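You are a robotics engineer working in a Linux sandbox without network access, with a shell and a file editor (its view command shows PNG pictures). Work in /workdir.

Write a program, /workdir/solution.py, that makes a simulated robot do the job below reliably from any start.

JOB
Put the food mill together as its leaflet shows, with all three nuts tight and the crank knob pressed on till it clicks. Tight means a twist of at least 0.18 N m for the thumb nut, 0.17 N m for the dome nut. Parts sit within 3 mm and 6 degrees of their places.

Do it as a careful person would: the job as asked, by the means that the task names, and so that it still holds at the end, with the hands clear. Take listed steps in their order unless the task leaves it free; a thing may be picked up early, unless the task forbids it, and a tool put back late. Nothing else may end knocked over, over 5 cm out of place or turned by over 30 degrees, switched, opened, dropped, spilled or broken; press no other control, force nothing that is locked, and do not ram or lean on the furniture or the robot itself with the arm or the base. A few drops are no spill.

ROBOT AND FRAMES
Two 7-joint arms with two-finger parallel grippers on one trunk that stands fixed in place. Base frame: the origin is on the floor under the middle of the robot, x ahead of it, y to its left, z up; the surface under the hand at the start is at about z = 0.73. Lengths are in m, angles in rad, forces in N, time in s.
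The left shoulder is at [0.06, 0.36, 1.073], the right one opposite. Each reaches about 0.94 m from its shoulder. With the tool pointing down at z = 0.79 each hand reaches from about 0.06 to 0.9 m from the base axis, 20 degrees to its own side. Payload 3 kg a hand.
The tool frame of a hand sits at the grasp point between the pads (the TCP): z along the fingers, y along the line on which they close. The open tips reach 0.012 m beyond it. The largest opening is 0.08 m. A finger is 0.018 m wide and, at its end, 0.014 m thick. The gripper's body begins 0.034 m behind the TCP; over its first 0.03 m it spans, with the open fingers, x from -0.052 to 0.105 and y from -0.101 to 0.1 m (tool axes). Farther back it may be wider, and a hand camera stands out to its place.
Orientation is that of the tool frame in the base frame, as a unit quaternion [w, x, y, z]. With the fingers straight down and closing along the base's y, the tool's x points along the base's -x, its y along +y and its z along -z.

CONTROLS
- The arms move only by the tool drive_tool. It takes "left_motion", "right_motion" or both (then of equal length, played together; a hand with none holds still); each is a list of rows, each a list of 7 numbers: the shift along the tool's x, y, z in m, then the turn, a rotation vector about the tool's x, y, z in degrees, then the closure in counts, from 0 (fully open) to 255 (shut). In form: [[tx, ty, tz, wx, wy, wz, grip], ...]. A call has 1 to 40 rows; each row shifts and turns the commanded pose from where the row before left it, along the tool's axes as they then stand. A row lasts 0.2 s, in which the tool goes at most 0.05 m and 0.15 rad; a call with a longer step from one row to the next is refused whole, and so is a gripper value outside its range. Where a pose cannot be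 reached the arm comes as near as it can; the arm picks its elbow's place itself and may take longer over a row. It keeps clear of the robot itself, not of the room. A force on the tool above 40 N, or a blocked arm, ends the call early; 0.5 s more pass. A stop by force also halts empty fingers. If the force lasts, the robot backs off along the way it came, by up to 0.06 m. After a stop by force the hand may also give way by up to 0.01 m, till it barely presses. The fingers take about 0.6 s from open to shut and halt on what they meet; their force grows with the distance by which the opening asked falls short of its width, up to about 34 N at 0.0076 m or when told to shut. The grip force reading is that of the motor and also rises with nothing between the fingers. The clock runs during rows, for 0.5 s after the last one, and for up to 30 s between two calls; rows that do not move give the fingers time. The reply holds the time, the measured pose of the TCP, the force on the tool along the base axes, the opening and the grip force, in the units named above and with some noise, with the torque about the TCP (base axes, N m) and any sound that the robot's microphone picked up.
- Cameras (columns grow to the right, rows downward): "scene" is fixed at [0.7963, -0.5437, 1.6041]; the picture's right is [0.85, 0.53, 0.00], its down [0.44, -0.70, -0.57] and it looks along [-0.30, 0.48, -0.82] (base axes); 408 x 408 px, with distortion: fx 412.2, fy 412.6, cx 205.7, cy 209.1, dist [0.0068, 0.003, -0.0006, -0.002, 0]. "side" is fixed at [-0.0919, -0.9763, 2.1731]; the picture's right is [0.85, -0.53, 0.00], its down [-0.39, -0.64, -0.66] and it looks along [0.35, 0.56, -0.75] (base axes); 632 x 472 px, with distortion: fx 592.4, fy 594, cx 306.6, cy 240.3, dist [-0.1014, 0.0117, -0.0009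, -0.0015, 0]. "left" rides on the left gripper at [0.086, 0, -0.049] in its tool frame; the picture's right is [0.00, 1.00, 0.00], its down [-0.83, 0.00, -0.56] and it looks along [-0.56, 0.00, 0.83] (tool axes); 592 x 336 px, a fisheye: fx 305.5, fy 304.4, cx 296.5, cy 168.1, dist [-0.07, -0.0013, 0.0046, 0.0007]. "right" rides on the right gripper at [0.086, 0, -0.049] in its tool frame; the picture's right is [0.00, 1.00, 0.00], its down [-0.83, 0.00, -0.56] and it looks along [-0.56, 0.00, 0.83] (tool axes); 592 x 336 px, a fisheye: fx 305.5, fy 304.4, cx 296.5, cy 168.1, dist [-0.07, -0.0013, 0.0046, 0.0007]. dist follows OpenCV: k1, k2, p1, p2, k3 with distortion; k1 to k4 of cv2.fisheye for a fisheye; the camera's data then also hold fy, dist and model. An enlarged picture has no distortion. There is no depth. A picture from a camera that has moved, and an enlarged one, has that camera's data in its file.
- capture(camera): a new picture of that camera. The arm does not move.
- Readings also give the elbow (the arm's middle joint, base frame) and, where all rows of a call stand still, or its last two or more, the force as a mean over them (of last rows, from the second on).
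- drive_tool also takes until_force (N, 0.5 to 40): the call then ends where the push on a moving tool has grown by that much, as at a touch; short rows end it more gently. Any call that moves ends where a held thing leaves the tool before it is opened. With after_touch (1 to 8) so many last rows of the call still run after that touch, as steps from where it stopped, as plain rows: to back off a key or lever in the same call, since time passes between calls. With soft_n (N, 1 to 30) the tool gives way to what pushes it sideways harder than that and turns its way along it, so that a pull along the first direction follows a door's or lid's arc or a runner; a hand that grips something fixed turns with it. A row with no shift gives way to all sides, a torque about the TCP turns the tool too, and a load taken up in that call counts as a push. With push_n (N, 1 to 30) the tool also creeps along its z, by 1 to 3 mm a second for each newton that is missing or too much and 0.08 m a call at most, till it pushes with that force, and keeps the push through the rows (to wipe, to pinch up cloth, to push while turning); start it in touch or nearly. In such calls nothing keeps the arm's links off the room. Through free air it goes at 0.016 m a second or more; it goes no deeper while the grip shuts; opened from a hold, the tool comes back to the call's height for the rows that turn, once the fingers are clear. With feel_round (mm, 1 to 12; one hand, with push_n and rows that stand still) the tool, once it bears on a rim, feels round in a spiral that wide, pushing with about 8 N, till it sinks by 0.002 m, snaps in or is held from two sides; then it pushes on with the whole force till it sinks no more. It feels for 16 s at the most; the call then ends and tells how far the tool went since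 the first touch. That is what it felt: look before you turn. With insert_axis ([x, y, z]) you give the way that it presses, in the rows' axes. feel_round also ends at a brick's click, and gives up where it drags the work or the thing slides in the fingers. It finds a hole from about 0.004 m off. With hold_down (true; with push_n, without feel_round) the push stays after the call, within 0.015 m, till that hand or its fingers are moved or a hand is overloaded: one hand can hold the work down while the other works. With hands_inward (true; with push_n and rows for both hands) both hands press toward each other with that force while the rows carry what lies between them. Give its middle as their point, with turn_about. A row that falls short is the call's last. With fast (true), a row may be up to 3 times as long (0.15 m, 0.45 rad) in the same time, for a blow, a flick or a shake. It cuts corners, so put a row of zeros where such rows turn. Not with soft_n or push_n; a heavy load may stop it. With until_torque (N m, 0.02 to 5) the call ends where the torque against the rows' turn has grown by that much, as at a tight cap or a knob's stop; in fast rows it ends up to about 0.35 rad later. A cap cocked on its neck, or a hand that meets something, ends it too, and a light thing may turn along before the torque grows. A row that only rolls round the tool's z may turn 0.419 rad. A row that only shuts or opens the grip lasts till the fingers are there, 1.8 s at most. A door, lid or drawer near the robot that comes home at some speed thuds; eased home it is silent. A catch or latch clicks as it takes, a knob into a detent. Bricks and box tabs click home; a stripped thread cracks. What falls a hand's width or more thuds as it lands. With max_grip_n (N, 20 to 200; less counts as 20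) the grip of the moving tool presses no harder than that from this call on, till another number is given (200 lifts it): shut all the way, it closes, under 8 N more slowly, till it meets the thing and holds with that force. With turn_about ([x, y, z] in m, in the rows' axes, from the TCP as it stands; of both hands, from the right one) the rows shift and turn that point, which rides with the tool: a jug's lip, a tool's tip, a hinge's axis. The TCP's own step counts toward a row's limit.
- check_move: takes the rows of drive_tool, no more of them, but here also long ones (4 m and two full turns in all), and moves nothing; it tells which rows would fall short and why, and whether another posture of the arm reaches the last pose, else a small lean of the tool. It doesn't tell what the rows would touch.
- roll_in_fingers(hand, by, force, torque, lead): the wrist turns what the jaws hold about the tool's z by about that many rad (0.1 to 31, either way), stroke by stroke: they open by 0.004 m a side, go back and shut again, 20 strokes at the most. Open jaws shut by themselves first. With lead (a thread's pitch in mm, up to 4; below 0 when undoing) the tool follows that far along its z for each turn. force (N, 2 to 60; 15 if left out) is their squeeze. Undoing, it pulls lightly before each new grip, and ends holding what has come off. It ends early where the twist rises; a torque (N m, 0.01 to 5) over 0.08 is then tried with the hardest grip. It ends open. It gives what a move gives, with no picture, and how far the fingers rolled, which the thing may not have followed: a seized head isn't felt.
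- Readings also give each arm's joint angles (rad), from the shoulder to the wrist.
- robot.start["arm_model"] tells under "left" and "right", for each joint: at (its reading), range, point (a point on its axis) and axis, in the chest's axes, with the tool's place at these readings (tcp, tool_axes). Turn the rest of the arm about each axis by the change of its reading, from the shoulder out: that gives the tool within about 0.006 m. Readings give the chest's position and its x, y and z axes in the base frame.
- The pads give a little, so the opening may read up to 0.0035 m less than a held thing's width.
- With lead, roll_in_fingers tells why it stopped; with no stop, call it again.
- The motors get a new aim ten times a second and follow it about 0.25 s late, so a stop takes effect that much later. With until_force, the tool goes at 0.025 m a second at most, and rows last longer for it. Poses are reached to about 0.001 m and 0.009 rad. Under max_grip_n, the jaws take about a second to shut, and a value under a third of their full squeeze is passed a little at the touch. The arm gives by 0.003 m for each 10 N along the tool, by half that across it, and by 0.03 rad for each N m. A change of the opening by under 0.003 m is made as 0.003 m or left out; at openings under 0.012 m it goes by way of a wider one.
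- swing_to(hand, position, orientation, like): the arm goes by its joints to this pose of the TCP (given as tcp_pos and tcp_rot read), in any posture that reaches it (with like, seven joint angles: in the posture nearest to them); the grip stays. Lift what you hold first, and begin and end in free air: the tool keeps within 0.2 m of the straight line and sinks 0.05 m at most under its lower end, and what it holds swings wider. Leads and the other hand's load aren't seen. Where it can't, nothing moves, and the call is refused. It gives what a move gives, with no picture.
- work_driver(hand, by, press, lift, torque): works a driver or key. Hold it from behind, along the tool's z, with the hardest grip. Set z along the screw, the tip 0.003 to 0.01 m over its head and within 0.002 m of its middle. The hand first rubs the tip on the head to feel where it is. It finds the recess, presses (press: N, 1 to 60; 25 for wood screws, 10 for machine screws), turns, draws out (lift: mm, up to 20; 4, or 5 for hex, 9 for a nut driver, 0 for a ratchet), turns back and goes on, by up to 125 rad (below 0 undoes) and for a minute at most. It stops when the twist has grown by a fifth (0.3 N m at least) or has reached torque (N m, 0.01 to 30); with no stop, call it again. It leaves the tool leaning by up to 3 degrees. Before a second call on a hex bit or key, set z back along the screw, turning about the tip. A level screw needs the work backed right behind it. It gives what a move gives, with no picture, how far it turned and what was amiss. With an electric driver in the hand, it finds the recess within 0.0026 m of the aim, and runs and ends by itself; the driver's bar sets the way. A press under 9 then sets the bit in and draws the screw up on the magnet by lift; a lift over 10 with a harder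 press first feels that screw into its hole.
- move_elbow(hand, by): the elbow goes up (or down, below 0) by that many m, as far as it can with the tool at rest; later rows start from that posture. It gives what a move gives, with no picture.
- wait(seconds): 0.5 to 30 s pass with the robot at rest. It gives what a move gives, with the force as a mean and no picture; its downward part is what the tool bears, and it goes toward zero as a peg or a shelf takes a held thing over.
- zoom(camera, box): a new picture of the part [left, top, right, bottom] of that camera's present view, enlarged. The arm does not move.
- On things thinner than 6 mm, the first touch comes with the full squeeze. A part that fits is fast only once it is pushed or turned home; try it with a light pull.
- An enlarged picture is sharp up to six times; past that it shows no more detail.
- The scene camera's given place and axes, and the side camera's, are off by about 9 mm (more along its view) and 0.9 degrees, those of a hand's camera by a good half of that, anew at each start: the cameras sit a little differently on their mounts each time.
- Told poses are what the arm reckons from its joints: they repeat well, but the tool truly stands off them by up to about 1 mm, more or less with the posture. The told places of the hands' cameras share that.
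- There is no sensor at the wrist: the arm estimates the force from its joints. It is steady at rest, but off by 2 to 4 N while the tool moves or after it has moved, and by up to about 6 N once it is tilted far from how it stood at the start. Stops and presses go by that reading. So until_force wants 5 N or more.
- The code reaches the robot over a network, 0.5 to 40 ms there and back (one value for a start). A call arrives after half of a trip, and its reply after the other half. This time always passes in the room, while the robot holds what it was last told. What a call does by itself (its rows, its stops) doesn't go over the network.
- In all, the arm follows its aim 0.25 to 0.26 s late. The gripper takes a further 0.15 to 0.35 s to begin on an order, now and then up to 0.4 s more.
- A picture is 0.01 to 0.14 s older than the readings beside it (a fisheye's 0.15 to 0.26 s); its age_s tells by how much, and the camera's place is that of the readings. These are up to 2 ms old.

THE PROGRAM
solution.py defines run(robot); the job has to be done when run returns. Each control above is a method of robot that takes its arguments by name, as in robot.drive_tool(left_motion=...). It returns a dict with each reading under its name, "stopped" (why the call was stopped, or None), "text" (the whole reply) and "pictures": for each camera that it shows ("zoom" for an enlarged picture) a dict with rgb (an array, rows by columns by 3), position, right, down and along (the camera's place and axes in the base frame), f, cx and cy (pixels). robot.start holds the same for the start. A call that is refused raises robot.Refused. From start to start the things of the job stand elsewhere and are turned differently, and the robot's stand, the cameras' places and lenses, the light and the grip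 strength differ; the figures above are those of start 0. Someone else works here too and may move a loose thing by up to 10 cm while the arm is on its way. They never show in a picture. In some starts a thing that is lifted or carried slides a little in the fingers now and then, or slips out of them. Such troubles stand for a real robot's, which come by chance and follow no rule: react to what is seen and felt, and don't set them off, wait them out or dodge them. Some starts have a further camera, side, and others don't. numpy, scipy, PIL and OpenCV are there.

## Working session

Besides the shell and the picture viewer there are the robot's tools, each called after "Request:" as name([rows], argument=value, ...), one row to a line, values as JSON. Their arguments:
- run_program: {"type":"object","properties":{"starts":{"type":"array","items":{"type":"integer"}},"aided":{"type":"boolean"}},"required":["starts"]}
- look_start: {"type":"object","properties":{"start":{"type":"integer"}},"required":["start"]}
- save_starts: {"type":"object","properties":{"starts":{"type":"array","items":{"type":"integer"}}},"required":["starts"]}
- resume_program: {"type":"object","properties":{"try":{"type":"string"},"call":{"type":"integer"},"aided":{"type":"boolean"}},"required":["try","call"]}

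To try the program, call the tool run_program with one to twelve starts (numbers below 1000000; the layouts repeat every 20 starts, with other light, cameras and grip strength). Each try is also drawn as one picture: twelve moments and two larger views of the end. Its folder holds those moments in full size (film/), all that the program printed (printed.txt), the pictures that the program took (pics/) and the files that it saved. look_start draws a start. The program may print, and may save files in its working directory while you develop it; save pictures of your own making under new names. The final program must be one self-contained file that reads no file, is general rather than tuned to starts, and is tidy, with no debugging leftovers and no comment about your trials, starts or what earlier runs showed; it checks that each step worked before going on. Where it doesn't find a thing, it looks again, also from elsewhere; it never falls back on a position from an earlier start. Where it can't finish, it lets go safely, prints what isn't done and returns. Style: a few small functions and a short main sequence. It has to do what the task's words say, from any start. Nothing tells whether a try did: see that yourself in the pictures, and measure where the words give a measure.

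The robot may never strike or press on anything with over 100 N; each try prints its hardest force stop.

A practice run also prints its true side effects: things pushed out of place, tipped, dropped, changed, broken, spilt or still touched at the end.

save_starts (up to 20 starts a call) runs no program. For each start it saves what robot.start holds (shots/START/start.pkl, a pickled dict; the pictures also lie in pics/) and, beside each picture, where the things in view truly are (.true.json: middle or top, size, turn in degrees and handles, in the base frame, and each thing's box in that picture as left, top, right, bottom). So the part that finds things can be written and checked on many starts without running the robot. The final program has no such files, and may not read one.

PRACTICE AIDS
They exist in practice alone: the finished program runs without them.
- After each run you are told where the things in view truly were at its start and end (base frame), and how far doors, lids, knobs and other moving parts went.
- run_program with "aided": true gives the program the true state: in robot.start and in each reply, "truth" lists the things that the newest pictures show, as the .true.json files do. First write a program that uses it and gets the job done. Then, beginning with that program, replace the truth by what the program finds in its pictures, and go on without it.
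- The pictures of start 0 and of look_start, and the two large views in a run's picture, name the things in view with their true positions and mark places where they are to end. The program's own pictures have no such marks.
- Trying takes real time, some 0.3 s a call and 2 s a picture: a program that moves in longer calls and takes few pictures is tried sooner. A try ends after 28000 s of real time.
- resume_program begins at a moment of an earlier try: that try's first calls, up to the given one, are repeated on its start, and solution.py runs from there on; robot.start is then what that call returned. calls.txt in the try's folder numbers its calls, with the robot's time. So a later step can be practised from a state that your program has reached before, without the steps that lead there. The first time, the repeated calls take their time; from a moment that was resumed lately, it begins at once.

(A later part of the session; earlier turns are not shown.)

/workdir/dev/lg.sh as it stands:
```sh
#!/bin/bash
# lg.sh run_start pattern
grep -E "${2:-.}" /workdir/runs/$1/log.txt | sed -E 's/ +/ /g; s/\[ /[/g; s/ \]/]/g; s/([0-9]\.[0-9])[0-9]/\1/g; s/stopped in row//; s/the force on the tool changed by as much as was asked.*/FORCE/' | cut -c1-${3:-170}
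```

Request:
run_program(starts=[21,26,30,33,35,37,24,20])

```text
start 21: the program ran to its end; ended at 1848 s after 561 calls; force stops 0; side effects: none; picture: runs/021_start21/film.png
truly, at the start (base frame, m): mill hopper middle [0.5, -0.14, 0.799], turned -90.0 degrees; sieve disc middle [0.575, 0.225, 0.757], turned 90.0 degrees; paddle rotor middle [0.575, 0.075, 0.797], turned -90.0 degrees; cross bar middle [0.475, 0.15, 0.751], turned -90.0 degrees; bearing bush middle [0.43, -0.03, 0.737], turned -73.0 degrees; crank arm middle [0.422, 0.252, 0.763], turned 73.0 degrees; thumb nut middle [0.324, 0.304, 0.74], turned 180.0 degrees; thumb nut middle [0.291, 0.155, 0.737], turned 10.0 degrees; dome nut middle [0.362, 0.123, 0.748], turned 157.0 degrees; crank knob middle [0.41, 0.105, 0.761], turned 90.0 degrees; shaker beaker middle [0.53, 0.37, 0.796], turned -90.0 degrees; sealing ring middle [0.427, 0.375, 0.75], turned 90.0 degrees; shaker lid middle [0.427, 0.468, 0.766], turned 90.0 degrees; drying board middle [0.387, 0.42, 0.739], turned -90.0 degrees; mixing wheel middle [0.342, 0.375, 0.754], turned 90.0 degrees; tea towel middle [0.438, -0.429, 0.759], its own corners [[0.588, -0.383, 0.737], [0.45, -0.407, 0.737], [0.318, -0.503, 0.748], [0.409, -0.442, 0.788]], 19% lying open
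truly, at the end (base frame, m): mill hopper middle [0.501, -0.14, 0.799], turned -89.0 degrees; sieve disc middle [0.535, -0.14, 0.787], turned 61.0 degrees; paddle rotor middle [0.536, -0.14, 0.835], turned -97.0 degrees; cross bar middle [0.536, -0.14, 0.856], turned -89.0 degrees; bearing bush middle [0.537, -0.14, 0.861], turned -137.0 degrees; crank arm middle [0.572, -0.141, 0.882], turned -2.0 degrees; thumb nut middle [0.535, -0.04, 0.866], turned 152.0 degrees; thumb nut middle [0.537, -0.24, 0.866], turned -170.0 degrees; dome nut middle [0.538, -0.141, 0.887], turned 48.0 degrees; crank knob middle [0.607, -0.143, 0.897], turned 52.0 degrees; shaker lid middle [0.427, 0.468, 0.766], turned 90.0 degrees; spout cap middle [0.342, 0.46, 0.748], turned 90.0 degrees; tea towel middle [0.438, -0.429, 0.759], its own corners [[0.588, -0.383, 0.737], [0.45, -0.407, 0.737], [0.318, -0.503, 0.748], [0.409, -0.442, 0.788]], 19% lying open; mixing wheel middle [0.342, 0.375, 0.754], turned 90.0 degrees; drying board middle [0.387, 0.42, 0.739], turned -90.0 degrees; sealing ring middle [0.427, 0.375, 0.75], turned 90.0 degrees
The food mill is assembled.

start 26: the program ran to its end; ended at 2237 s after 763 calls; force stops 1, the hardest at 40 N; side effects: none; picture: runs/021_start26/film.png
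truly, at the start (base frame, m): mill hopper middle [0.502, -0.14, 0.799], turned -89.0 degrees; sieve disc middle [0.575, 0.225, 0.757], turned 90.0 degrees; paddle rotor middle [0.575, 0.075, 0.797], turned -90.0 degrees; cross bar middle [0.475, 0.15, 0.751], turned -90.0 degrees; bearing bush middle [0.41, 0.04, 0.747], turned 90.0 degrees; crank arm middle [0.426, 0.313, 0.745], turned 178.0 degrees; thumb nut middle [0.343, 0.286, 0.747], turned -109.0 degrees; thumb nut middle [0.301, 0.203, 0.742], turned 87.0 degrees; dome nut middle [0.282, 0.078, 0.738], turned 79.0 degrees; crank knob middle [0.41, 0.105, 0.761], turned 90.0 degrees; food mill leaflet middle [0.793, -0.154, 0.863], turned -91.0 degrees; shaker beaker middle [0.53, 0.37, 0.796], turned -90.0 degrees; wooden tray middle [0.46, -0.405, 0.747], turned -90.0 degrees; tea towel middle [0.438, -0.429, 0.759], its own corners [[0.588, -0.383, 0.737], [0.45, -0.407, 0.737], [0.318, -0.503, 0.748], [0.409, -0.442, 0.788]], 19% lying open; sealing ring middle [0.427, 0.375, 0.75], turned 90.0 degrees; mixing wheel middle [0.342, 0.375, 0.754], turned 90.0 degrees
truly, at the end (base frame, m): mill hopper middle [0.502, -0.141, 0.799], turned -90.0 degrees; sieve disc middle [0.538, -0.141, 0.787], turned 63.0 degrees; paddle rotor middle [0.538, -0.141, 0.835], turned -90.0 degrees; cross bar middle [0.538, -0.14, 0.856], turned -90.0 degrees; bearing bush middle [0.537, -0.141, 0.86], turned 3.0 degrees; crank arm middle [0.561, 0.045, 0.749], turned 156.0 degrees; thumb nut middle [0.538, -0.041, 0.866], turned -168.0 degrees; thumb nut middle [0.537, -0.241, 0.866], turned 87.0 degrees; dome nut middle [0.282, 0.078, 0.738], turned 79.0 degrees; crank knob middle [0.384, 0.124, 0.753], turned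 58.0 degrees; shaker lid middle [0.427, 0.468, 0.766], turned 90.0 degrees; spout cap middle [0.342, 0.46, 0.748], turned 90.0 degrees; tea towel middle [0.438, -0.429, 0.759], its own corners [[0.588, -0.383, 0.737], [0.45, -0.407, 0.737], [0.318, -0.503, 0.748], [0.409, -0.442, 0.788]], 19% lying open; mixing wheel middle [0.342, 0.375, 0.754], turned 90.0 degrees; drying board middle [0.387, 0.42, 0.739], turned -90.0 degrees; sealing ring middle [0.427, 0.375, 0.75], turned 90.0 degrees
Trouble: the thumb nut has been moved.
Trouble: the crank arm is nowhere to be seen.
Trouble: the crank arm is nowhere to be seen.
Trouble: the crank arm is nowhere to be seen.
Trouble: the crank arm is nowhere to be seen.
Trouble: the crank arm is nowhere to be seen.
Trouble: the crank arm is nowhere to be seen.
Trouble: the crank arm is nowhere to be seen.
Giving up: the crank arm could not be fitted. Not fitted: crank arm, dome nut, crank knob

start 30: the program ran to its end; ended at 2297 s after 966 calls; force stops 0; side effects: none; picture: runs/021_start30/film.png
truly, at the start (base frame, m): mill hopper middle [0.477, -0.231, 0.799], turned -90.0 degrees; sieve disc middle [0.575, 0.125, 0.757], turned 90.0 degrees; paddle rotor middle [0.561, 0.002, 0.791], turned -170.0 degrees; cross bar middle [0.475, 0.05, 0.751], turned -90.0 degrees; bearing bush middle [0.421, -0.087, 0.747], turned 101.0 degrees; crank arm middle [0.389, 0.071, 0.758], turned 133.0 degrees; thumb nut middle [0.294, 0.172, 0.737], turned -133.0 degrees; thumb nut middle [0.433, 0.204, 0.742], turned 1.0 degrees; dome nut middle [0.28, 0.086, 0.738], turned 26.0 degrees; crank knob middle [0.427, -0.017, 0.753], turned -55.0 degrees; shaker beaker middle [0.53, 0.27, 0.796], turned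 -90.0 degrees; sealing ring middle [0.427, 0.275, 0.75], turned 90.0 degrees; shaker lid middle [0.427, 0.368, 0.766], turned 90.0 degrees; mill parts board middle [0.48, 0.05, 0.744], turned -90.0 degrees; mixing wheel middle [0.342, 0.275, 0.754], turned 90.0 degrees; drying board middle [0.387, 0.32, 0.739], turned -90.0 degrees
truly, at the end (base frame, m): mill hopper middle [0.633, -0.123, 0.807], turned -81.0 degrees; sieve disc middle [0.669, -0.117, 0.8], turned 78.0 degrees; paddle rotor middle [0.662, -0.12, 0.847], turned 97.0 degrees; cross bar middle [0.659, -0.122, 0.868], turned -81.0 degrees; bearing bush middle [0.658, -0.122, 0.872], turned 135.0 degrees; crank arm middle [0.388, 0.071, 0.758], turned 134.0 degrees; thumb nut middle [0.975, -0.135, 0.737], turned -73.0 degrees; thumb nut middle [0.536, 0.041, 0.747], turned 68.0 degrees; dome nut middle [0.28, 0.086, 0.738], turned 26.0 degrees; crank knob middle [0.422, -0.074, 0.753], turned 107.0 degrees; tea towel middle [0.438, -0.529, 0.759], its own corners [[0.588, -0.483, 0.737], [0.45, -0.507, 0.737], [0.318, -0.603, 0.748], [0.409, -0.542, 0.788]], 19% lying open; goat cheese round middle [0.317, 0.573, 0.748], turned 90.0 degrees; shaker lid middle [0.427, 0.368, 0.766], turned 90.0 degrees; spout cap middle [0.342, 0.36, 0.748], turned 90.0 degrees; lamb patty middle [0.417, 0.607, 0.747], turned 90.0 degrees; goat cheese round middle [0.317, 0.639, 0.748], turned 90.0 degrees
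Trouble: the cross bar has slipped out of the fingers.
Trouble: the thumb nut has slipped out of the fingers.
Trouble: the thumb nut has slipped out of the fingers.
Trouble: the thumb nut has slipped out of the fingers.
Trouble: the thumb nut has slipped out of the fingers.
Trouble: the thumb nut is nowhere to be seen.
Trouble: the hopper is nowhere to be seen.
Trouble: the hopper is nowhere to be seen.
Giving up: the thumb nut could not be fitted. Not fitted: thumb nut, thumb nut, crank arm, dome nut, crank knob

start 33: the program ran to its end; ended at 1381 s after 558 calls; force stops 3, the hardest at 53 N; side effects: mill hopper on the floor; mill disc on the floor; mill rotor on the floor; mill bar on the floor; picture: runs/021_start33/film.png
truly, at the start (base frame, m): mill hopper middle [0.527, -0.189, 0.799], turned 97.0 degrees; sieve disc middle [0.675, 0.175, 0.757], turned 90.0 degrees; paddle rotor middle [0.675, 0.025, 0.797], turned -90.0 degrees; cross bar middle [0.575, 0.1, 0.751], turned -90.0 degrees; bearing bush middle [0.528, -0.001, 0.747], turned -24.0 degrees; crank arm middle [0.436, 0.112, 0.755], turned -36.0 degrees; thumb nut middle [0.457, 0.018, 0.747], turned -129.0 degrees; thumb nut middle [0.395, -0.019, 0.737], turned -121.0 degrees; dome nut middle [0.409, 0.254, 0.743], turned -142.0 degrees; crank knob middle [0.51, 0.055, 0.761], turned 90.0 degrees; shaker beaker middle [0.63, 0.32, 0.796], turned -90.0 degrees; sealing ring middle [0.527, 0.325, 0.75], turned 90.0 degrees; mill parts board middle [0.58, 0.1, 0.744], turned -90.0 degrees; mixing wheel middle [0.442, 0.325, 0.754], turned 90.0 degrees; shaker lid middle [0.527, 0.418, 0.766], turned 90.0 degrees; drying board middle [0.487, 0.37, 0.739],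 turned -90.0 degrees
truly, at the end (base frame, m): mill hopper middle [0.246, -0.435, 0.097], turned 14.0 degrees; sieve disc middle [0.244, -0.407, 0.065], turned 29.0 degrees; paddle rotor middle [0.222, -0.353, 0.082], turned -162.0 degrees; cross bar middle [0.221, -0.344, 0.099], turned -139.0 degrees; bearing bush middle [0.231, -0.031, 0.057], turned 89.0 degrees; crank arm middle [0.436, 0.112, 0.755], turned -36.0 degrees; thumb nut middle [0.183, -0.369, 0.187], turned 177.0 degrees; thumb nut middle [0.394, -0.019, 0.737], turned -123.0 degrees; dome nut middle [0.409, 0.254, 0.743], turned -142.0 degrees; crank knob middle [0.51, 0.055, 0.761], turned 90.0 degrees; spout cap middle [0.442, 0.41, 0.748], turned 90.0 degrees; goat cheese round middle [0.417, 0.623, 0.748], turned 90.0 degrees; shaker lid middle [0.527, 0.418, 0.766], turned 90.0 degrees; tea towel middle [0.539, -0.5, 0.757], its own corners [[0.688, -0.441, 0.738], [0.551, -0.476, 0.737], [0.421, -0.576, 0.748], [0.512, -0.525, 0.779]], 20% lying open; mixing wheel middle [0.442, 0.325, 0.754], turned 90.0 degrees; goat cheese round middle [0.417, 0.689, 0.748], turned 90.0 degrees
Trouble: the right hand did not get where it was sent.
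Trouble: the thumb nut has slipped out of the fingers.
Trouble: the fingers met something on the way to the thumb nut.
Trouble: the fingers met something on the way to the thumb nut.
Trouble: the hopper is nowhere to be seen.
Trouble: the hopper is nowhere to be seen.
Trouble: the hopper is nowhere to be seen.
Giving up: the thumb nut could not be fitted. Not fitted: thumb nut, thumb nut, crank arm, dome nut, crank knob

start 35: the program ran to its end; ended at 1779 s after 679 calls; force stops 0; side effects: none; picture: runs/021_start35/film.png
truly, at the start (base frame, m): mill hopper middle [0.57, -0.194, 0.799], turned -86.0 degrees; sieve disc middle [0.675, 0.175, 0.757], turned 90.0 degrees; paddle rotor middle [0.675, 0.025, 0.797], turned -90.0 degrees; cross bar middle [0.575, 0.1, 0.751], turned -90.0 degrees; bearing bush middle [0.51, -0.01, 0.747], turned 90.0 degrees; crank arm middle [0.401, 0.072, 0.745], turned -94.0 degrees; thumb nut middle [0.457, 0.272, 0.743], turned 147.0 degrees; thumb nut middle [0.512, 0.164, 0.747], turned -143.0 degrees; dome nut middle [0.429, -0.012, 0.748], turned 161.0 degrees; crank knob middle [0.529, 0.059, 0.753], turned 161.0 degrees; shaker beaker middle [0.63, 0.32, 0.796], turned -90.0 degrees; mill parts board middle [0.58, 0.1, 0.744], turned -90.0 degrees; sealing ring middle [0.527, 0.325, 0.75], turned 90.0 degrees; mixing wheel middle [0.442, 0.325, 0.754], turned 90.0 degrees; tea towel middle [0.538, -0.479, 0.759], its own corners [[0.687, -0.434, 0.737], [0.55, -0.457, 0.737], [0.418, -0.553, 0.748], [0.509, -0.492, 0.788]], 19% lying open; wooden tray middle [0.56, -0.455, 0.747], turned -90.0 degrees
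truly, at the end (base frame, m): mill hopper middle [0.61, -0.151, 0.799], turned -77.0 degrees; sieve disc middle [0.645, -0.143, 0.787], turned 74.0 degrees; paddle rotor middle [0.645, -0.142, 0.835], turned -72.0 degrees; cross bar middle [0.644, -0.142, 0.856], turned -77.0 degrees; bearing bush middle [0.645, -0.142, 0.86], turned 72.0 degrees; crank arm middle [0.401, 0.072, 0.745], turned -94.0 degrees; thumb nut middle [0.5, 0.02, 0.752], turned 150.0 degrees; thumb nut middle [0.622, -0.045, 0.866], turned -170.0 degrees; dome nut middle [0.429, -0.012, 0.748], turned 161.0 degrees; crank knob middle [0.531, 0.065, 0.753], turned 86.0 degrees; spout cap middle [0.442, 0.41, 0.748], turned 90.0 degrees; goat cheese round middle [0.417, 0.623, 0.748], turned 90.0 degrees; shaker lid middle [0.527, 0.418, 0.766], turned 90.0 degrees; tea towel middle [0.538, -0.479, 0.759], its own corners [[0.687, -0.434, 0.737], [0.55, -0.457, 0.737], [0.418, -0.553, 0.748], [0.509, -0.492, 0.788]], 19% lying open; mixing wheel middle [0.442, 0.325, 0.754], turned 90.0 degrees; goat cheese round middle [0.417, 0.689, 0.748], turned 90.0 degrees
Trouble: the fingers met something on the way to the thumb nut.
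Trouble: the fingers met something on the way to the thumb nut.
Trouble: the fingers met something on the way to the thumb nut.
Trouble: the thumb nut is nowhere to be seen.
Trouble: the left hand did not get where it was sent.
Trouble: the thumb nut is nowhere to be seen.
Trouble: the left hand did not get where it was sent.
Trouble: the thumb nut is nowhere to be seen.
Giving up: the thumb nut could not be fitted. Not fitted: thumb nut, crank arm, dome nut, crank knob

start 37: the program ran to its end; ended at 1981 s after 752 calls; force stops 2, the hardest at 40 N; side effects: none; picture: runs/021_start37/film.png
truly, at the start (base frame, m): mill hopper middle [0.444, -0.246, 0.799], turned 95.0 degrees; sieve disc middle [0.525, 0.125, 0.757], turned 90.0 degrees; paddle rotor middle [0.525, -0.025, 0.797], turned -90.0 degrees; cross bar middle [0.425, 0.05, 0.751], turned -90.0 degrees; bearing bush middle [0.358, -0.093, 0.747], turned -10.0 degrees; crank arm middle [0.313, 0.193, 0.755], turned 6.0 degrees; thumb nut middle [0.307, -0.051, 0.747], turned -166.0 degrees; thumb nut middle [0.455, 0.211, 0.737], turned 89.0 degrees; dome nut middle [0.255, 0.116, 0.744], turned -95.0 degrees; crank knob middle [0.362, -0.025, 0.753], turned -1.0 degrees; shaker beaker middle [0.48, 0.27, 0.796], turned -90.0 degrees; mill parts board middle [0.43, 0.05, 0.744], turned -90.0 degrees; gravy shaker leaflet middle [0.794, 0.27, 0.863], turned -90.0 degrees; sealing ring middle [0.377, 0.275, 0.75], turned 90.0 degrees; food mill leaflet middle [0.765, -0.22, 0.863], turned -93.0 degrees; tea towel middle [0.388, -0.529, 0.759], its own corners [[0.538, -0.484, 0.737], [0.4, -0.507, 0.737], [0.268, -0.603, 0.748], [0.359, -0.542, 0.788]], 19% lying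 open
truly, at the end (base frame, m): mill hopper middle [0.423, -0.269, 0.799], turned 97.0 degrees; sieve disc middle [0.387, -0.274, 0.787], turned 72.0 degrees; paddle rotor middle [0.387, -0.274, 0.835], turned -81.0 degrees; cross bar middle [0.388, -0.274, 0.856], turned -83.0 degrees; bearing bush middle [0.388, -0.274, 0.86], turned 97.0 degrees; crank arm middle [0.313, 0.193, 0.755], turned 6.0 degrees; thumb nut middle [0.4, -0.372, 0.866], turned 59.0 degrees; thumb nut middle [0.455, 0.211, 0.737], turned 89.0 degrees; dome nut middle [0.255, 0.116, 0.744], turned -95.0 degrees; crank knob middle [0.362, -0.025, 0.753], turned -1.0 degrees; tea towel middle [0.388, -0.529, 0.759], its own corners [[0.538, -0.484, 0.737], [0.4, -0.507, 0.737], [0.268, -0.603, 0.748], [0.359, -0.542, 0.788]], 19% lying open; shaker lid middle [0.377, 0.368, 0.766], turned 90.0 degrees; goat cheese round middle [0.267, 0.573, 0.748], turned 90.0 degrees; wooden tray middle [0.41, -0.505, 0.747], turned -90.0 degrees; lamb patty middle [0.367, 0.607, 0.747], turned 90.0 degrees; spout cap middle [0.292, 0.36, 0.748], turned 90.0 degrees
Trouble: the thumb nut is nowhere to be seen.
Trouble: the thumb nut is nowhere to be seen.
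Trouble: the thumb nut is nowhere to be seen.
Trouble: the thumb nut is nowhere to be seen.
Trouble: the thumb nut is nowhere to be seen.
Trouble: the thumb nut is nowhere to be seen.
Trouble: the thumb nut is nowhere to be seen.
Giving up: the thumb nut could not be fitted. Not fitted: thumb nut, crank arm, dome nut, crank knob

start 24: the program ran to its end; ended at 2430 s after 864 calls; force stops 1, the hardest at 40 N; side effects: none; picture: runs/021_start24/film.png
truly, at the start (base frame, m): mill hopper middle [0.614, -0.242, 0.799], turned -90.0 degrees; sieve disc middle [0.723, 0.126, 0.757], turned 90.0 degrees; paddle rotor middle [0.723, -0.024, 0.797], turned -90.0 degrees; cross bar middle [0.623, 0.051, 0.751], turned -90.0 degrees; bearing bush middle [0.558, -0.059, 0.747], turned 90.0 degrees; crank arm middle [0.585, 0.217, 0.755], turned 40.0 degrees; thumb nut middle [0.443, 0.183, 0.737], turned 133.0 degrees; thumb nut middle [0.486, 0.103, 0.747], turned -98.0 degrees; dome nut middle [0.472, 0.008, 0.748], turned 110.0 degrees; crank knob middle [0.558, 0.006, 0.761], turned 90.0 degrees; shaker beaker middle [0.68, 0.27, 0.796], turned -90.0 degrees; sealing ring middle [0.575, 0.276, 0.75], turned 90.0 degrees; mixing wheel middle [0.49, 0.276, 0.754], turned 90.0 degrees; tea towel middle [0.588, -0.529, 0.759], its own corners [[0.737, -0.484, 0.737], [0.6, -0.507, 0.737], [0.468, -0.603, 0.748], [0.559, -0.542, 0.788]], 19% lying open; wooden tray middle [0.61, -0.505, 0.747], turned -90.0 degrees; mill parts board middle [0.628, 0.051, 0.744], turned -90.0 degrees
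truly, at the end (base frame, m): mill hopper middle [0.707, -0.185, 0.799], turned -99.0 degrees; sieve disc middle [0.74, -0.191, 0.787], turned -71.0 degrees; paddle rotor middle [0.742, -0.191, 0.835], turned -101.0 degrees; cross bar middle [0.742, -0.19, 0.856], turned -99.0 degrees; bearing bush middle [0.742, -0.191, 0.861], turned -8.0 degrees; crank arm middle [0.777, -0.194, 0.882], turned -6.0 degrees; thumb nut middle [0.726, -0.289, 0.866], turned -16.0 degrees; thumb nut middle [0.758, -0.092, 0.866], turned 79.0 degrees; dome nut middle [0.744, -0.191, 0.887], turned 93.0 degrees; crank knob middle [0.812, -0.198, 0.897], turned 54.0 degrees; goat cheese round middle [0.467, 0.573, 0.748], turned 90.0 degrees; goat cheese round middle [0.467, 0.639, 0.748], turned 90.0 degrees; spout cap middle [0.491, 0.361, 0.748], turned 90.0 degrees; tea towel middle [0.588, -0.529, 0.759], its own corners [[0.737, -0.484, 0.737], [0.6, -0.507, 0.737], [0.468, -0.603, 0.748], [0.559, -0.542, 0.788]], 19% lying open; goat cheese round middle [0.467, 0.705, 0.748], turned 90.0 degrees; shaker lid middle [0.576, 0.369, 0.766], turned 90.0 degrees
Trouble: the bearing bush has been moved.
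Trouble: the right hand did not get where it was sent.
Trouble: the fingers met something on the way to the thumb nut.
Trouble: the fingers met something on the way to the thumb nut.
Trouble: the fingers met something on the way to the thumb nut.
Trouble: the fingers met something on the way to the thumb nut.
Trouble: the fingers met something on the way to the thumb nut.
The food mill is assembled.

start 20: the program ran to its end; ended at 1727 s after 625 calls; force stops 0; side effects: none; picture: runs/021_start20/film.png
truly, at the start (base frame, m): mill hopper middle [0.581, -0.252, 0.799], turned -91.0 degrees; sieve disc middle [0.675, 0.125, 0.757], turned 90.0 degrees; paddle rotor middle [0.675, -0.025, 0.797], turned -90.0 degrees; cross bar middle [0.575, 0.05, 0.751], turned -90.0 degrees; bearing bush middle [0.51, -0.06, 0.747], turned 90.0 degrees; crank arm middle [0.51, 0.121, 0.763], turned -90.0 degrees; thumb nut middle [0.405, 0.186, 0.74], turned 80.0 degrees; thumb nut middle [0.399, 0.082, 0.737], turned -122.0 degrees; dome nut middle [0.464, 0.161, 0.748], turned -122.0 degrees; crank knob middle [0.531, 0.001, 0.753], turned -87.0 degrees; shaker beaker middle [0.63, 0.27, 0.796], turned -90.0 degrees; sealing ring middle [0.527, 0.275, 0.75], turned 90.0 degrees; mixing wheel middle [0.442, 0.275, 0.754], turned 90.0 degrees; shaker lid middle [0.527, 0.368, 0.766], turned 90.0 degrees; drying board middle [0.487, 0.32, 0.739], turned -90.0 degrees; spout cap middle [0.442, 0.36, 0.748], turned 90.0 degrees
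truly, at the end (base frame, m): mill hopper middle [0.588, -0.258, 0.799], turned -96.0 degrees; sieve disc middle [0.624, -0.263, 0.787], turned 57.0 degrees; paddle rotor middle [0.624, -0.263, 0.835], turned -95.0 degrees; cross bar middle [0.624, -0.262, 0.856], turned -96.0 degrees; bearing bush middle [0.624, -0.263, 0.86], turned 13.0 degrees; crank arm middle [0.592, 0.064, 0.755], turned -30.0 degrees; thumb nut middle [0.613, -0.361, 0.866], turned -19.0 degrees; thumb nut middle [0.634, -0.163, 0.866], turned -115.0 degrees; dome nut middle [0.466, 0.161, 0.748], turned -119.0 degrees; crank knob middle [0.525, 0.0, 0.753], turned -163.0 degrees; goat cheese round middle [0.417, 0.573, 0.748], turned 90.0 degrees; goat cheese round middle [0.417, 0.639, 0.748], turned 90.0 degrees; spout cap middle [0.442, 0.36, 0.748], turned 90.0 degrees; tea towel middle [0.538, -0.529, 0.759], its own corners [[0.688, -0.483, 0.737], [0.55, -0.507, 0.737], [0.418, -0.603, 0.748], [0.509, -0.542, 0.788]], 19% lying open; shaker lid middle [0.527, 0.368, 0.766], turned 90.0 degrees; lamb patty middle [0.517, 0.607, 0.747], turned 90.0 degrees
Trouble: the thumb nut has slipped out of the fingers.
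Trouble: the crank arm has slipped out of the fingers.
Trouble: the fingers met something on the way to the crank arm.
Trouble: the fingers met something on the way to the crank arm.
Trouble: the fingers met something on the way to the crank arm.
Trouble: the fingers met something on the way to the crank arm.
Trouble: the fingers met something on the way to the crank arm.
Trouble: the fingers met something on the way to the crank arm.
Giving up: the crank arm could not be fitted. Not fitted: crank arm, dome nut, crank knob
```

```bash
cd /workdir; ls runs | tail -9; dev/lg.sh 021_start33 "." 190 | tail -62
```

```text
020_start9
021_start20
021_start21
021_start24
021_start26
021_start30
021_start33
021_start35
021_start37
[589] TROUBLE the fingers met something on the way to the thumb nut
[602] inspect thumb nut [395.6 -18.7 736.7]/[-1.2 1.4 83.2] 0.7 tilt 1.7 #50
[602] plan fit right 4.7 4.6 0 (158.2 [-1.7 0.2 0.]) (22.0 [-0. -0. 0.]) 0
[602] planned 51 6.2
[614] pregrasp thumb nut [395.5 -19.0 737.2]/[-1.2 1. 81.8] 0.8 [-0.0 -0.2 0.4] [-0.3 0.3 -0.5] #52
[619] stopped right [396.7 -17.9 753.2]/[175.1 -33.4 0.2]  10 (right hand): FORCE
[619] at grasp [0.7 -1.0 -7.0]/[-0. -0. -0.2]
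[619] TROUBLE the fingers met something on the way to the thumb nut
[634] inspect thumb nut [395.5 -19.0 737.1]/[-1.8 1.8 91.1] 0.7 tilt 2.3 #53
[634] plan fit right 3.3 3.1 0 (1.1 [-2.3 -0.0 0.]) (7.0 [-0. -0. 0.]) 0
[634] planned 54 6.3
[649] pregrasp thumb nut [395.1 -18.9 736.9]/[-0.1 1.9 72.6] 0.7 [-0.3 0.1 -0.1] [-0.7 0.2 0.7] #55
[654] at grasp [0.4 -0.6 -0.7]/[0.1 -0.1 -0.]
[658] in hand thumb nut [396.5 -18.9 766.1]/[0.3 0.8 91.1] 0.8 [-1.0 -0.9 0.7]/[-2. 0.7 0.] 25.3 #56
[664] in hand thumb nut [506.5 -293.4 894.6]/[-0.8 -0.9 96.9] 0.8 [-0.1 -0.1 0.5]/[0.3 -1.5 0.1] 25.3 #57
[664] hover [492.9 -192.2 730.0]/[0. 0. -172.3] 0.1 [-0.1 -1.3 0.1]/[-0. -0. 0.6] #58
[672] mill [498.4 -199.5 730.0]/[0. -0. -168.3] 0.1 #59
[728] dump ring 60
[728] sightings hopper [(0.3, 571, -412, 724), (0.2, 461, -398, 729), (0.2, 228, -271, 748)]
[766] mill [583.0 -428.0 729.9]/[-0. 0. 138.1] 0.1 #61
[821] dump ring 62
[821] sightings hopper [(0.3, 466, -410, 713), (0.3, 212, -283, 731), (0.3, 584, -402, 719)]
[860] mill [474.4 -428.8 730.0]/[-0. 0. 59.5] 0.2 #63
[860] TROUBLE the hopper is nowhere to be seen
[870] stopped right [394.9 -18.5 746.7]/[-1.6 179.8 -3.8]  16 (right hand): FORCE
[870] laid [396.6 -19.0 735.7]/[-1. -0.2 91.] [0.1 0.7 -0.1]
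[887] inspect thumb nut [395.8 -18.9 736.8]/[-1.2 1.1 94.4] 0.7 tilt 1.4 #64
[887] plan fit right 2.3 2.1 0 (19.4 [-1.4 -0.1 0.]) (14.5 [-0. 0. 0.]) 0
[887] planned 65 3.5
[898] pregrasp thumb nut [395.6 -18.9 736.2]/[-2. 1.2 58.2] 0.7 [-0.2 -0.0 -0.5] [-1.3 -0.1 1.1] #66
[904] at grasp [-0.5 0.0 -0.1]/[0.2 0. 0.1]
[908] in hand thumb nut [397.2 -18.4 765.3]/[-2.2 -0.7 94.5] 0.8 [-1.4 -0.1 1.1]/[0. -1.9 0.] 24.5 #67
[914] in hand thumb nut [387.1 -379.2 896.3]/[2.3 1.2 89.8] 0.8 [1.0 -0.0 -0.9]/[-1.2 2. -0.] 24.5 #68
[914] hover [475.2 -428.3 729.9]/[0. -0. 59.3] 0.1 [0.8 -0.4 -0.0]/[-0. -0. -0.2] #69
[921] mill [459.3 -417.5 729.9]/[0. 0. 63.3] 0.1 #70
[977] dump ring 71
[977] sightings hopper [(0.3, 467, -401, 724), (0.3, 215, -309, 738), (0.3, 575, -409, 720)]
[1016] mill [462.1 -417.6 730.0]/[0. 0. 59.7] 0.1 #72
[1071] dump ring 73
[1071] sightings hopper [(0.3, 470, -409, 713), (0.3, 579, -397, 725), (0.2, 205, -287, 725)]
[1109] mill [454.7 -421.6 730.0]/[-0. 0. 59.9] 0.1 #74
[1109] TROUBLE the hopper is nowhere to be seen
[1119] stopped right [395.2 -18.4 745.5]/[30. -177.3 2.5]  15 (right hand): FORCE
[1119] laid [395.0 -18.7 736.1]/[0.1 0.6 94.4] [-0.9 0.1 0.1]
[1136] inspect thumb nut [394.7 -18.9 736.6]/[-1.5 1.2 103.9] 0.7 tilt 1.6 #75
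[1136] plan fit right 3.9 3.7 0 (163.9 [-1.6 -0.4 0.]) (-0.0 [-0. 0. 0.]) 1
[1136] planned 76 3.2
[1144] pregrasp thumb nut [394.9 -19.0 736.7]/[-2.8 1. 130.] 0.7 [0.1 -0.1 0.0] [0.2 -0.1 0.4] #77
[1150] at grasp [-0.2 -0.1 0.2]/[0.2 -0.2 0.]
[1154] in hand thumb nut [394.0 -19.1 765.2]/[1.6 -1.8 103.9] 0.9 [-1.7 0.4 1.4]/[3.9 -1.9 -0.] 24.3 #78
[1162] in hand thumb nut [367.9 -371.7 895.2]/[1.3 2.5 -60.] 0.8 [0.5 -0.4 -0.5]/[-2.2 1.3 0.] 24.3 #79
[1162] hover [454.6 -421.8 730.0]/[-0. 0. 58.6] 0.1 [-0.1 -0.0 0.0]/[-0. 0. -1.3] #80
[1170] mill [452.4 -419.6 730.0]/[-0. -0. 66.4] 0.1 #81
[1225] dump ring 82
[1225] sightings hopper [(0.3, 470, -409, 714), (0.3, 216, -303, 740), (0.2, 226, 399, 745)]
[1264] mill [466.7 -425.8 729.9]/[0. -0. 61.4] 0.2 #83
[1319] dump ring 84
[1319] sightings hopper [(0.3, 468, -411, 711), (0.3, 215, -303, 737), (0.2, 585, -398, 729)]
[1356] mill [469.8 -427.9 730.0]/[0. 0. 70.6] 0.1 #85
[1356] TROUBLE the hopper is nowhere to be seen
[1367] stopped right [394.8 -18.9 745.9]/[176.7 -24.6 0.7]  15 (right hand): FORCE
[1367] laid [393.9 -18.8 736.2]/[-0.3 -0.1 104.2] [0.1 -0.3 0.4]
```

View /workdir/runs/021_start33/film.png

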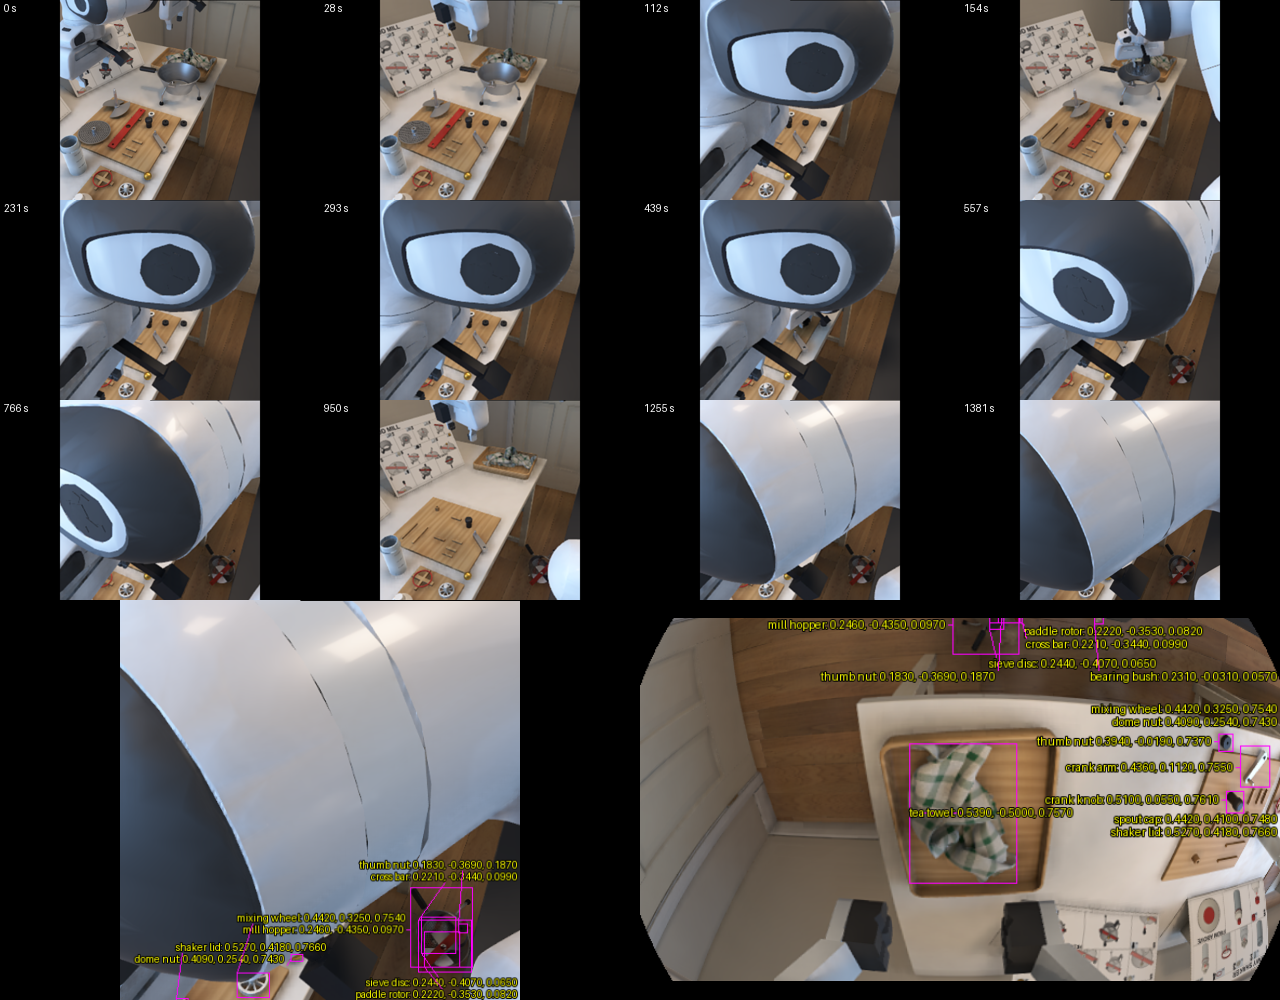

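```bash
cd /workdir && dev/lg.sh 021_start33 "." 230 | awk -F'[][]' '$2>=400 && $2<=590'; grep -n "" runs/021_start33/calls.txt | awk 'NR>=225 && NR<=300' | cut -c1-110
```

```text
[416] inspect thumb nut [457.4 18.2 746.6]/[-1.3 1. 103.] 0.7 tilt 1.4 #38
[416] plan fit right 4.9 4.6 0 (-17.0 [-1.3 -0.3 0.]) (7.0 [-0. -0. 0.]) 0
[416] planned 39 6.4
[432] pregrasp thumb nut [457.2 18.2 746.6]/[0.4 0.3 104.5] 0.7 [-0.2 0.0 -0.0] [-0.3 0.1 0.3] #40
[437] at grasp [-0.8 -0. 0.6]/[-0.1 -0. 0.1]
[441] in hand thumb nut [458.2 17.6 775.1]/[0.2 -1.3 103.] 0.8 [-1.8 -0.2 1.2]/[-2.4 0.4 0.] 24.5 #41
[447] in hand thumb nut [506.5 -291.4 898.4]/[0.2 1.1 127.3] 0.7 [0.1 -0.0 -0.1]/[0.2 0.3 -0.] 24.5 #42
[447] hover [492.1 -193.7 729.1]/[-0. -0. -172.8] 0.8 [0.7 0.0 -0.7]/[0. -0. 0.1] #43
[451] stopped right [503.9 -292.4 884.]/[-11.1 178.7 -3.4]  5 (right hand): FORCE
[451] down [0.4 0.2 8.1]/[0. 0.1 0.1]
[466] felt [-9.5 7.1 3.9]/[-0.3 0. -0.8]
[466] in hand thumb nut [504.3 -304.8 870.9]/[0.7 0.3 126.3] 0.8 [0.9 -0.0 -0.6]/[-0.1 0.8 -0.] 24.3 #44
[466] off [2.4 11.8 4.5] [-8.9 8.0 4.5]/[0.4 -0.4 -0.8]
[470] stopped right [509.2 -300.2 953.]/[-10.5 177.4 -3.2]  5 (right hand): the force on the tool passed its limit at 40 N (the reading
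[470] travel right [509.2 -300.2 953.]/[-10.5 177.4 -3.2] [505.2 -292.4 905.2]/[-10.8 177.9 -3.4]
[470] TROUBLE the right hand did not get where it was sent
[471] stopped right [505.3 -255.6 973.1]/[-3.7 177.5 -6.]  4 (right hand): the force on the tool passed its limit at 53 N (the reading
[471] travel right [505.3 -255.6 973.1]/[-3.7 177.5 -6.] [458. 18.2 780.]/[26.7 177.4 -2.]
[473] stopped right [496.5 -211.3 987.6]/[-13.8 178.2 -8.2]  4 (right hand): the force on the tool passed its limit at 49 N (the reading
[473] travel right [496.5 -211.3 987.6]/[-13.8 178.2 -8.2] [442.0 3.6 873.5]/[65.1 -162.8 2.8]
[474] stopped right [451.3 -290.1 1014.3]/[-10.2 178.2 -6.4]  5 (right hand): the held thing left the tool; the commanded pose is now the
[474] TROUBLE the thumb nut has slipped out of the fingers
[478] HEARD thud, thud
[483] inspect thumb nut [474.0 36.7 760.7]/[-14.3 52.1 28.3] 0.2 tilt 53.4 #45
[543] dump ring 46
[543] sightings thumb nut [(0.9, 396, -18, 736), (0.5, 572, -437, 742), (0.4, 511, 55, 773), (0.3, 220, 438, 740)]
[568] inspect thumb nut [395.4 -18.8 736.6]/[-1.3 1.5 82.9] 0.7 tilt 1.8 #47
[568] plan fit right 4.1 4.0 0 (-22.0 [-1.8 0.2 0.]) (22.0 [-0. -0. 0.]) 0
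[568] planned 48 6.3
[584] pregrasp thumb nut [395.3 -18.8 736.7]/[0.3 1.4 133.] 0.7 [-0.1 0.0 0.0] [0.4 -0.1 -0.5] #49
[589] stopped right [395.5 -17.1 753.1]/[34.9 176.3 -2.9]  10 (right hand): FORCE
[589] at grasp [0.3 1.1 -7.4]/[-0. -0.1 0.3]
[589] TROUBLE the fingers met something on the way to the thumb nut
225:225 514.4 s zoom
226:226 518.6 s drive_tool
227:227 520.1 s drive_tool
228:228 527.5 s drive_tool
229:229 527.5 s zoom
230:230 531.3 s drive_tool
231:231 531.3 s zoom
232:232 535.1 s drive_tool
233:233 535.1 s zoom
234:234 538.9 s drive_tool
235:235 538.9 s zoom
236:236 542.7 s drive_tool
237:237 542.7 s zoom
238:238 557.5 s check_move
239:239 562.6 s drive_tool
240:240 562.6 s zoom
241:241 562.7 s check_move
242:242 567.6 s drive_tool
243:243 567.7 s zoom
244:244 576.2 s check_move
245:245 577.3 s drive_tool
246:246 584.2 s drive_tool
247:247 584.3 s zoom
248:248 586.4 s drive_tool
249:249 589.0 s drive_tool
250:250 591.1 s drive_tool
251:251 593.2 s drive_tool
252:252 593.3 s check_move
253:253 597.1 s drive_tool
254:254 597.1 s zoom
255:255 597.2 s check_move
256:256 602.1 s drive_tool
257:257 602.2 s zoom
258:258 610.3 s check_move
259:259 611.0 s drive_tool
260:260 614.5 s drive_tool
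261:261 614.6 s zoom
262:262 616.8 s drive_tool
263:263 619.3 s drive_tool
264:264 621.5 s drive_tool
265:265 623.6 s drive_tool
266:266 623.7 s check_move
267:267 628.7 s drive_tool
268:268 628.7 s zoom
269:269 628.8 s check_move
270:270 633.7 s drive_tool
271:271 633.7 s zoom
272:272 641.8 s check_move
273:273 642.5 s drive_tool
274:274 648.9 s drive_tool
275:275 648.9 s zoom
276:276 651.1 s drive_tool
277:277 654.5 s drive_tool
278:278 655.4 s drive_tool
279:279 657.3 s drive_tool
280:280 657.4 s zoom
281:281 658.1 s drive_tool
282:282 662.9 s drive_tool
283:283 662.9 s zoom
284:284 663.7 s drive_tool
285:285 663.9 s zoom
286:286 664.6 s check_move
287:287 667.3 s drive_tool
288:288 667.3 s zoom
289:289 667.4 s zoom
290:290 667.5 s check_move
291:291 671.6 s drive_tool
292:292 671.6 s zoom
293:293 671.7 s zoom
294:294 677.4 s drive_tool
295:295 678.1 s drive_tool
296:296 685.5 s drive_tool
297:297 685.5 s zoom
298:298 689.3 s drive_tool
299:299 689.3 s zoom
300:300 693.1 s drive_tool
```

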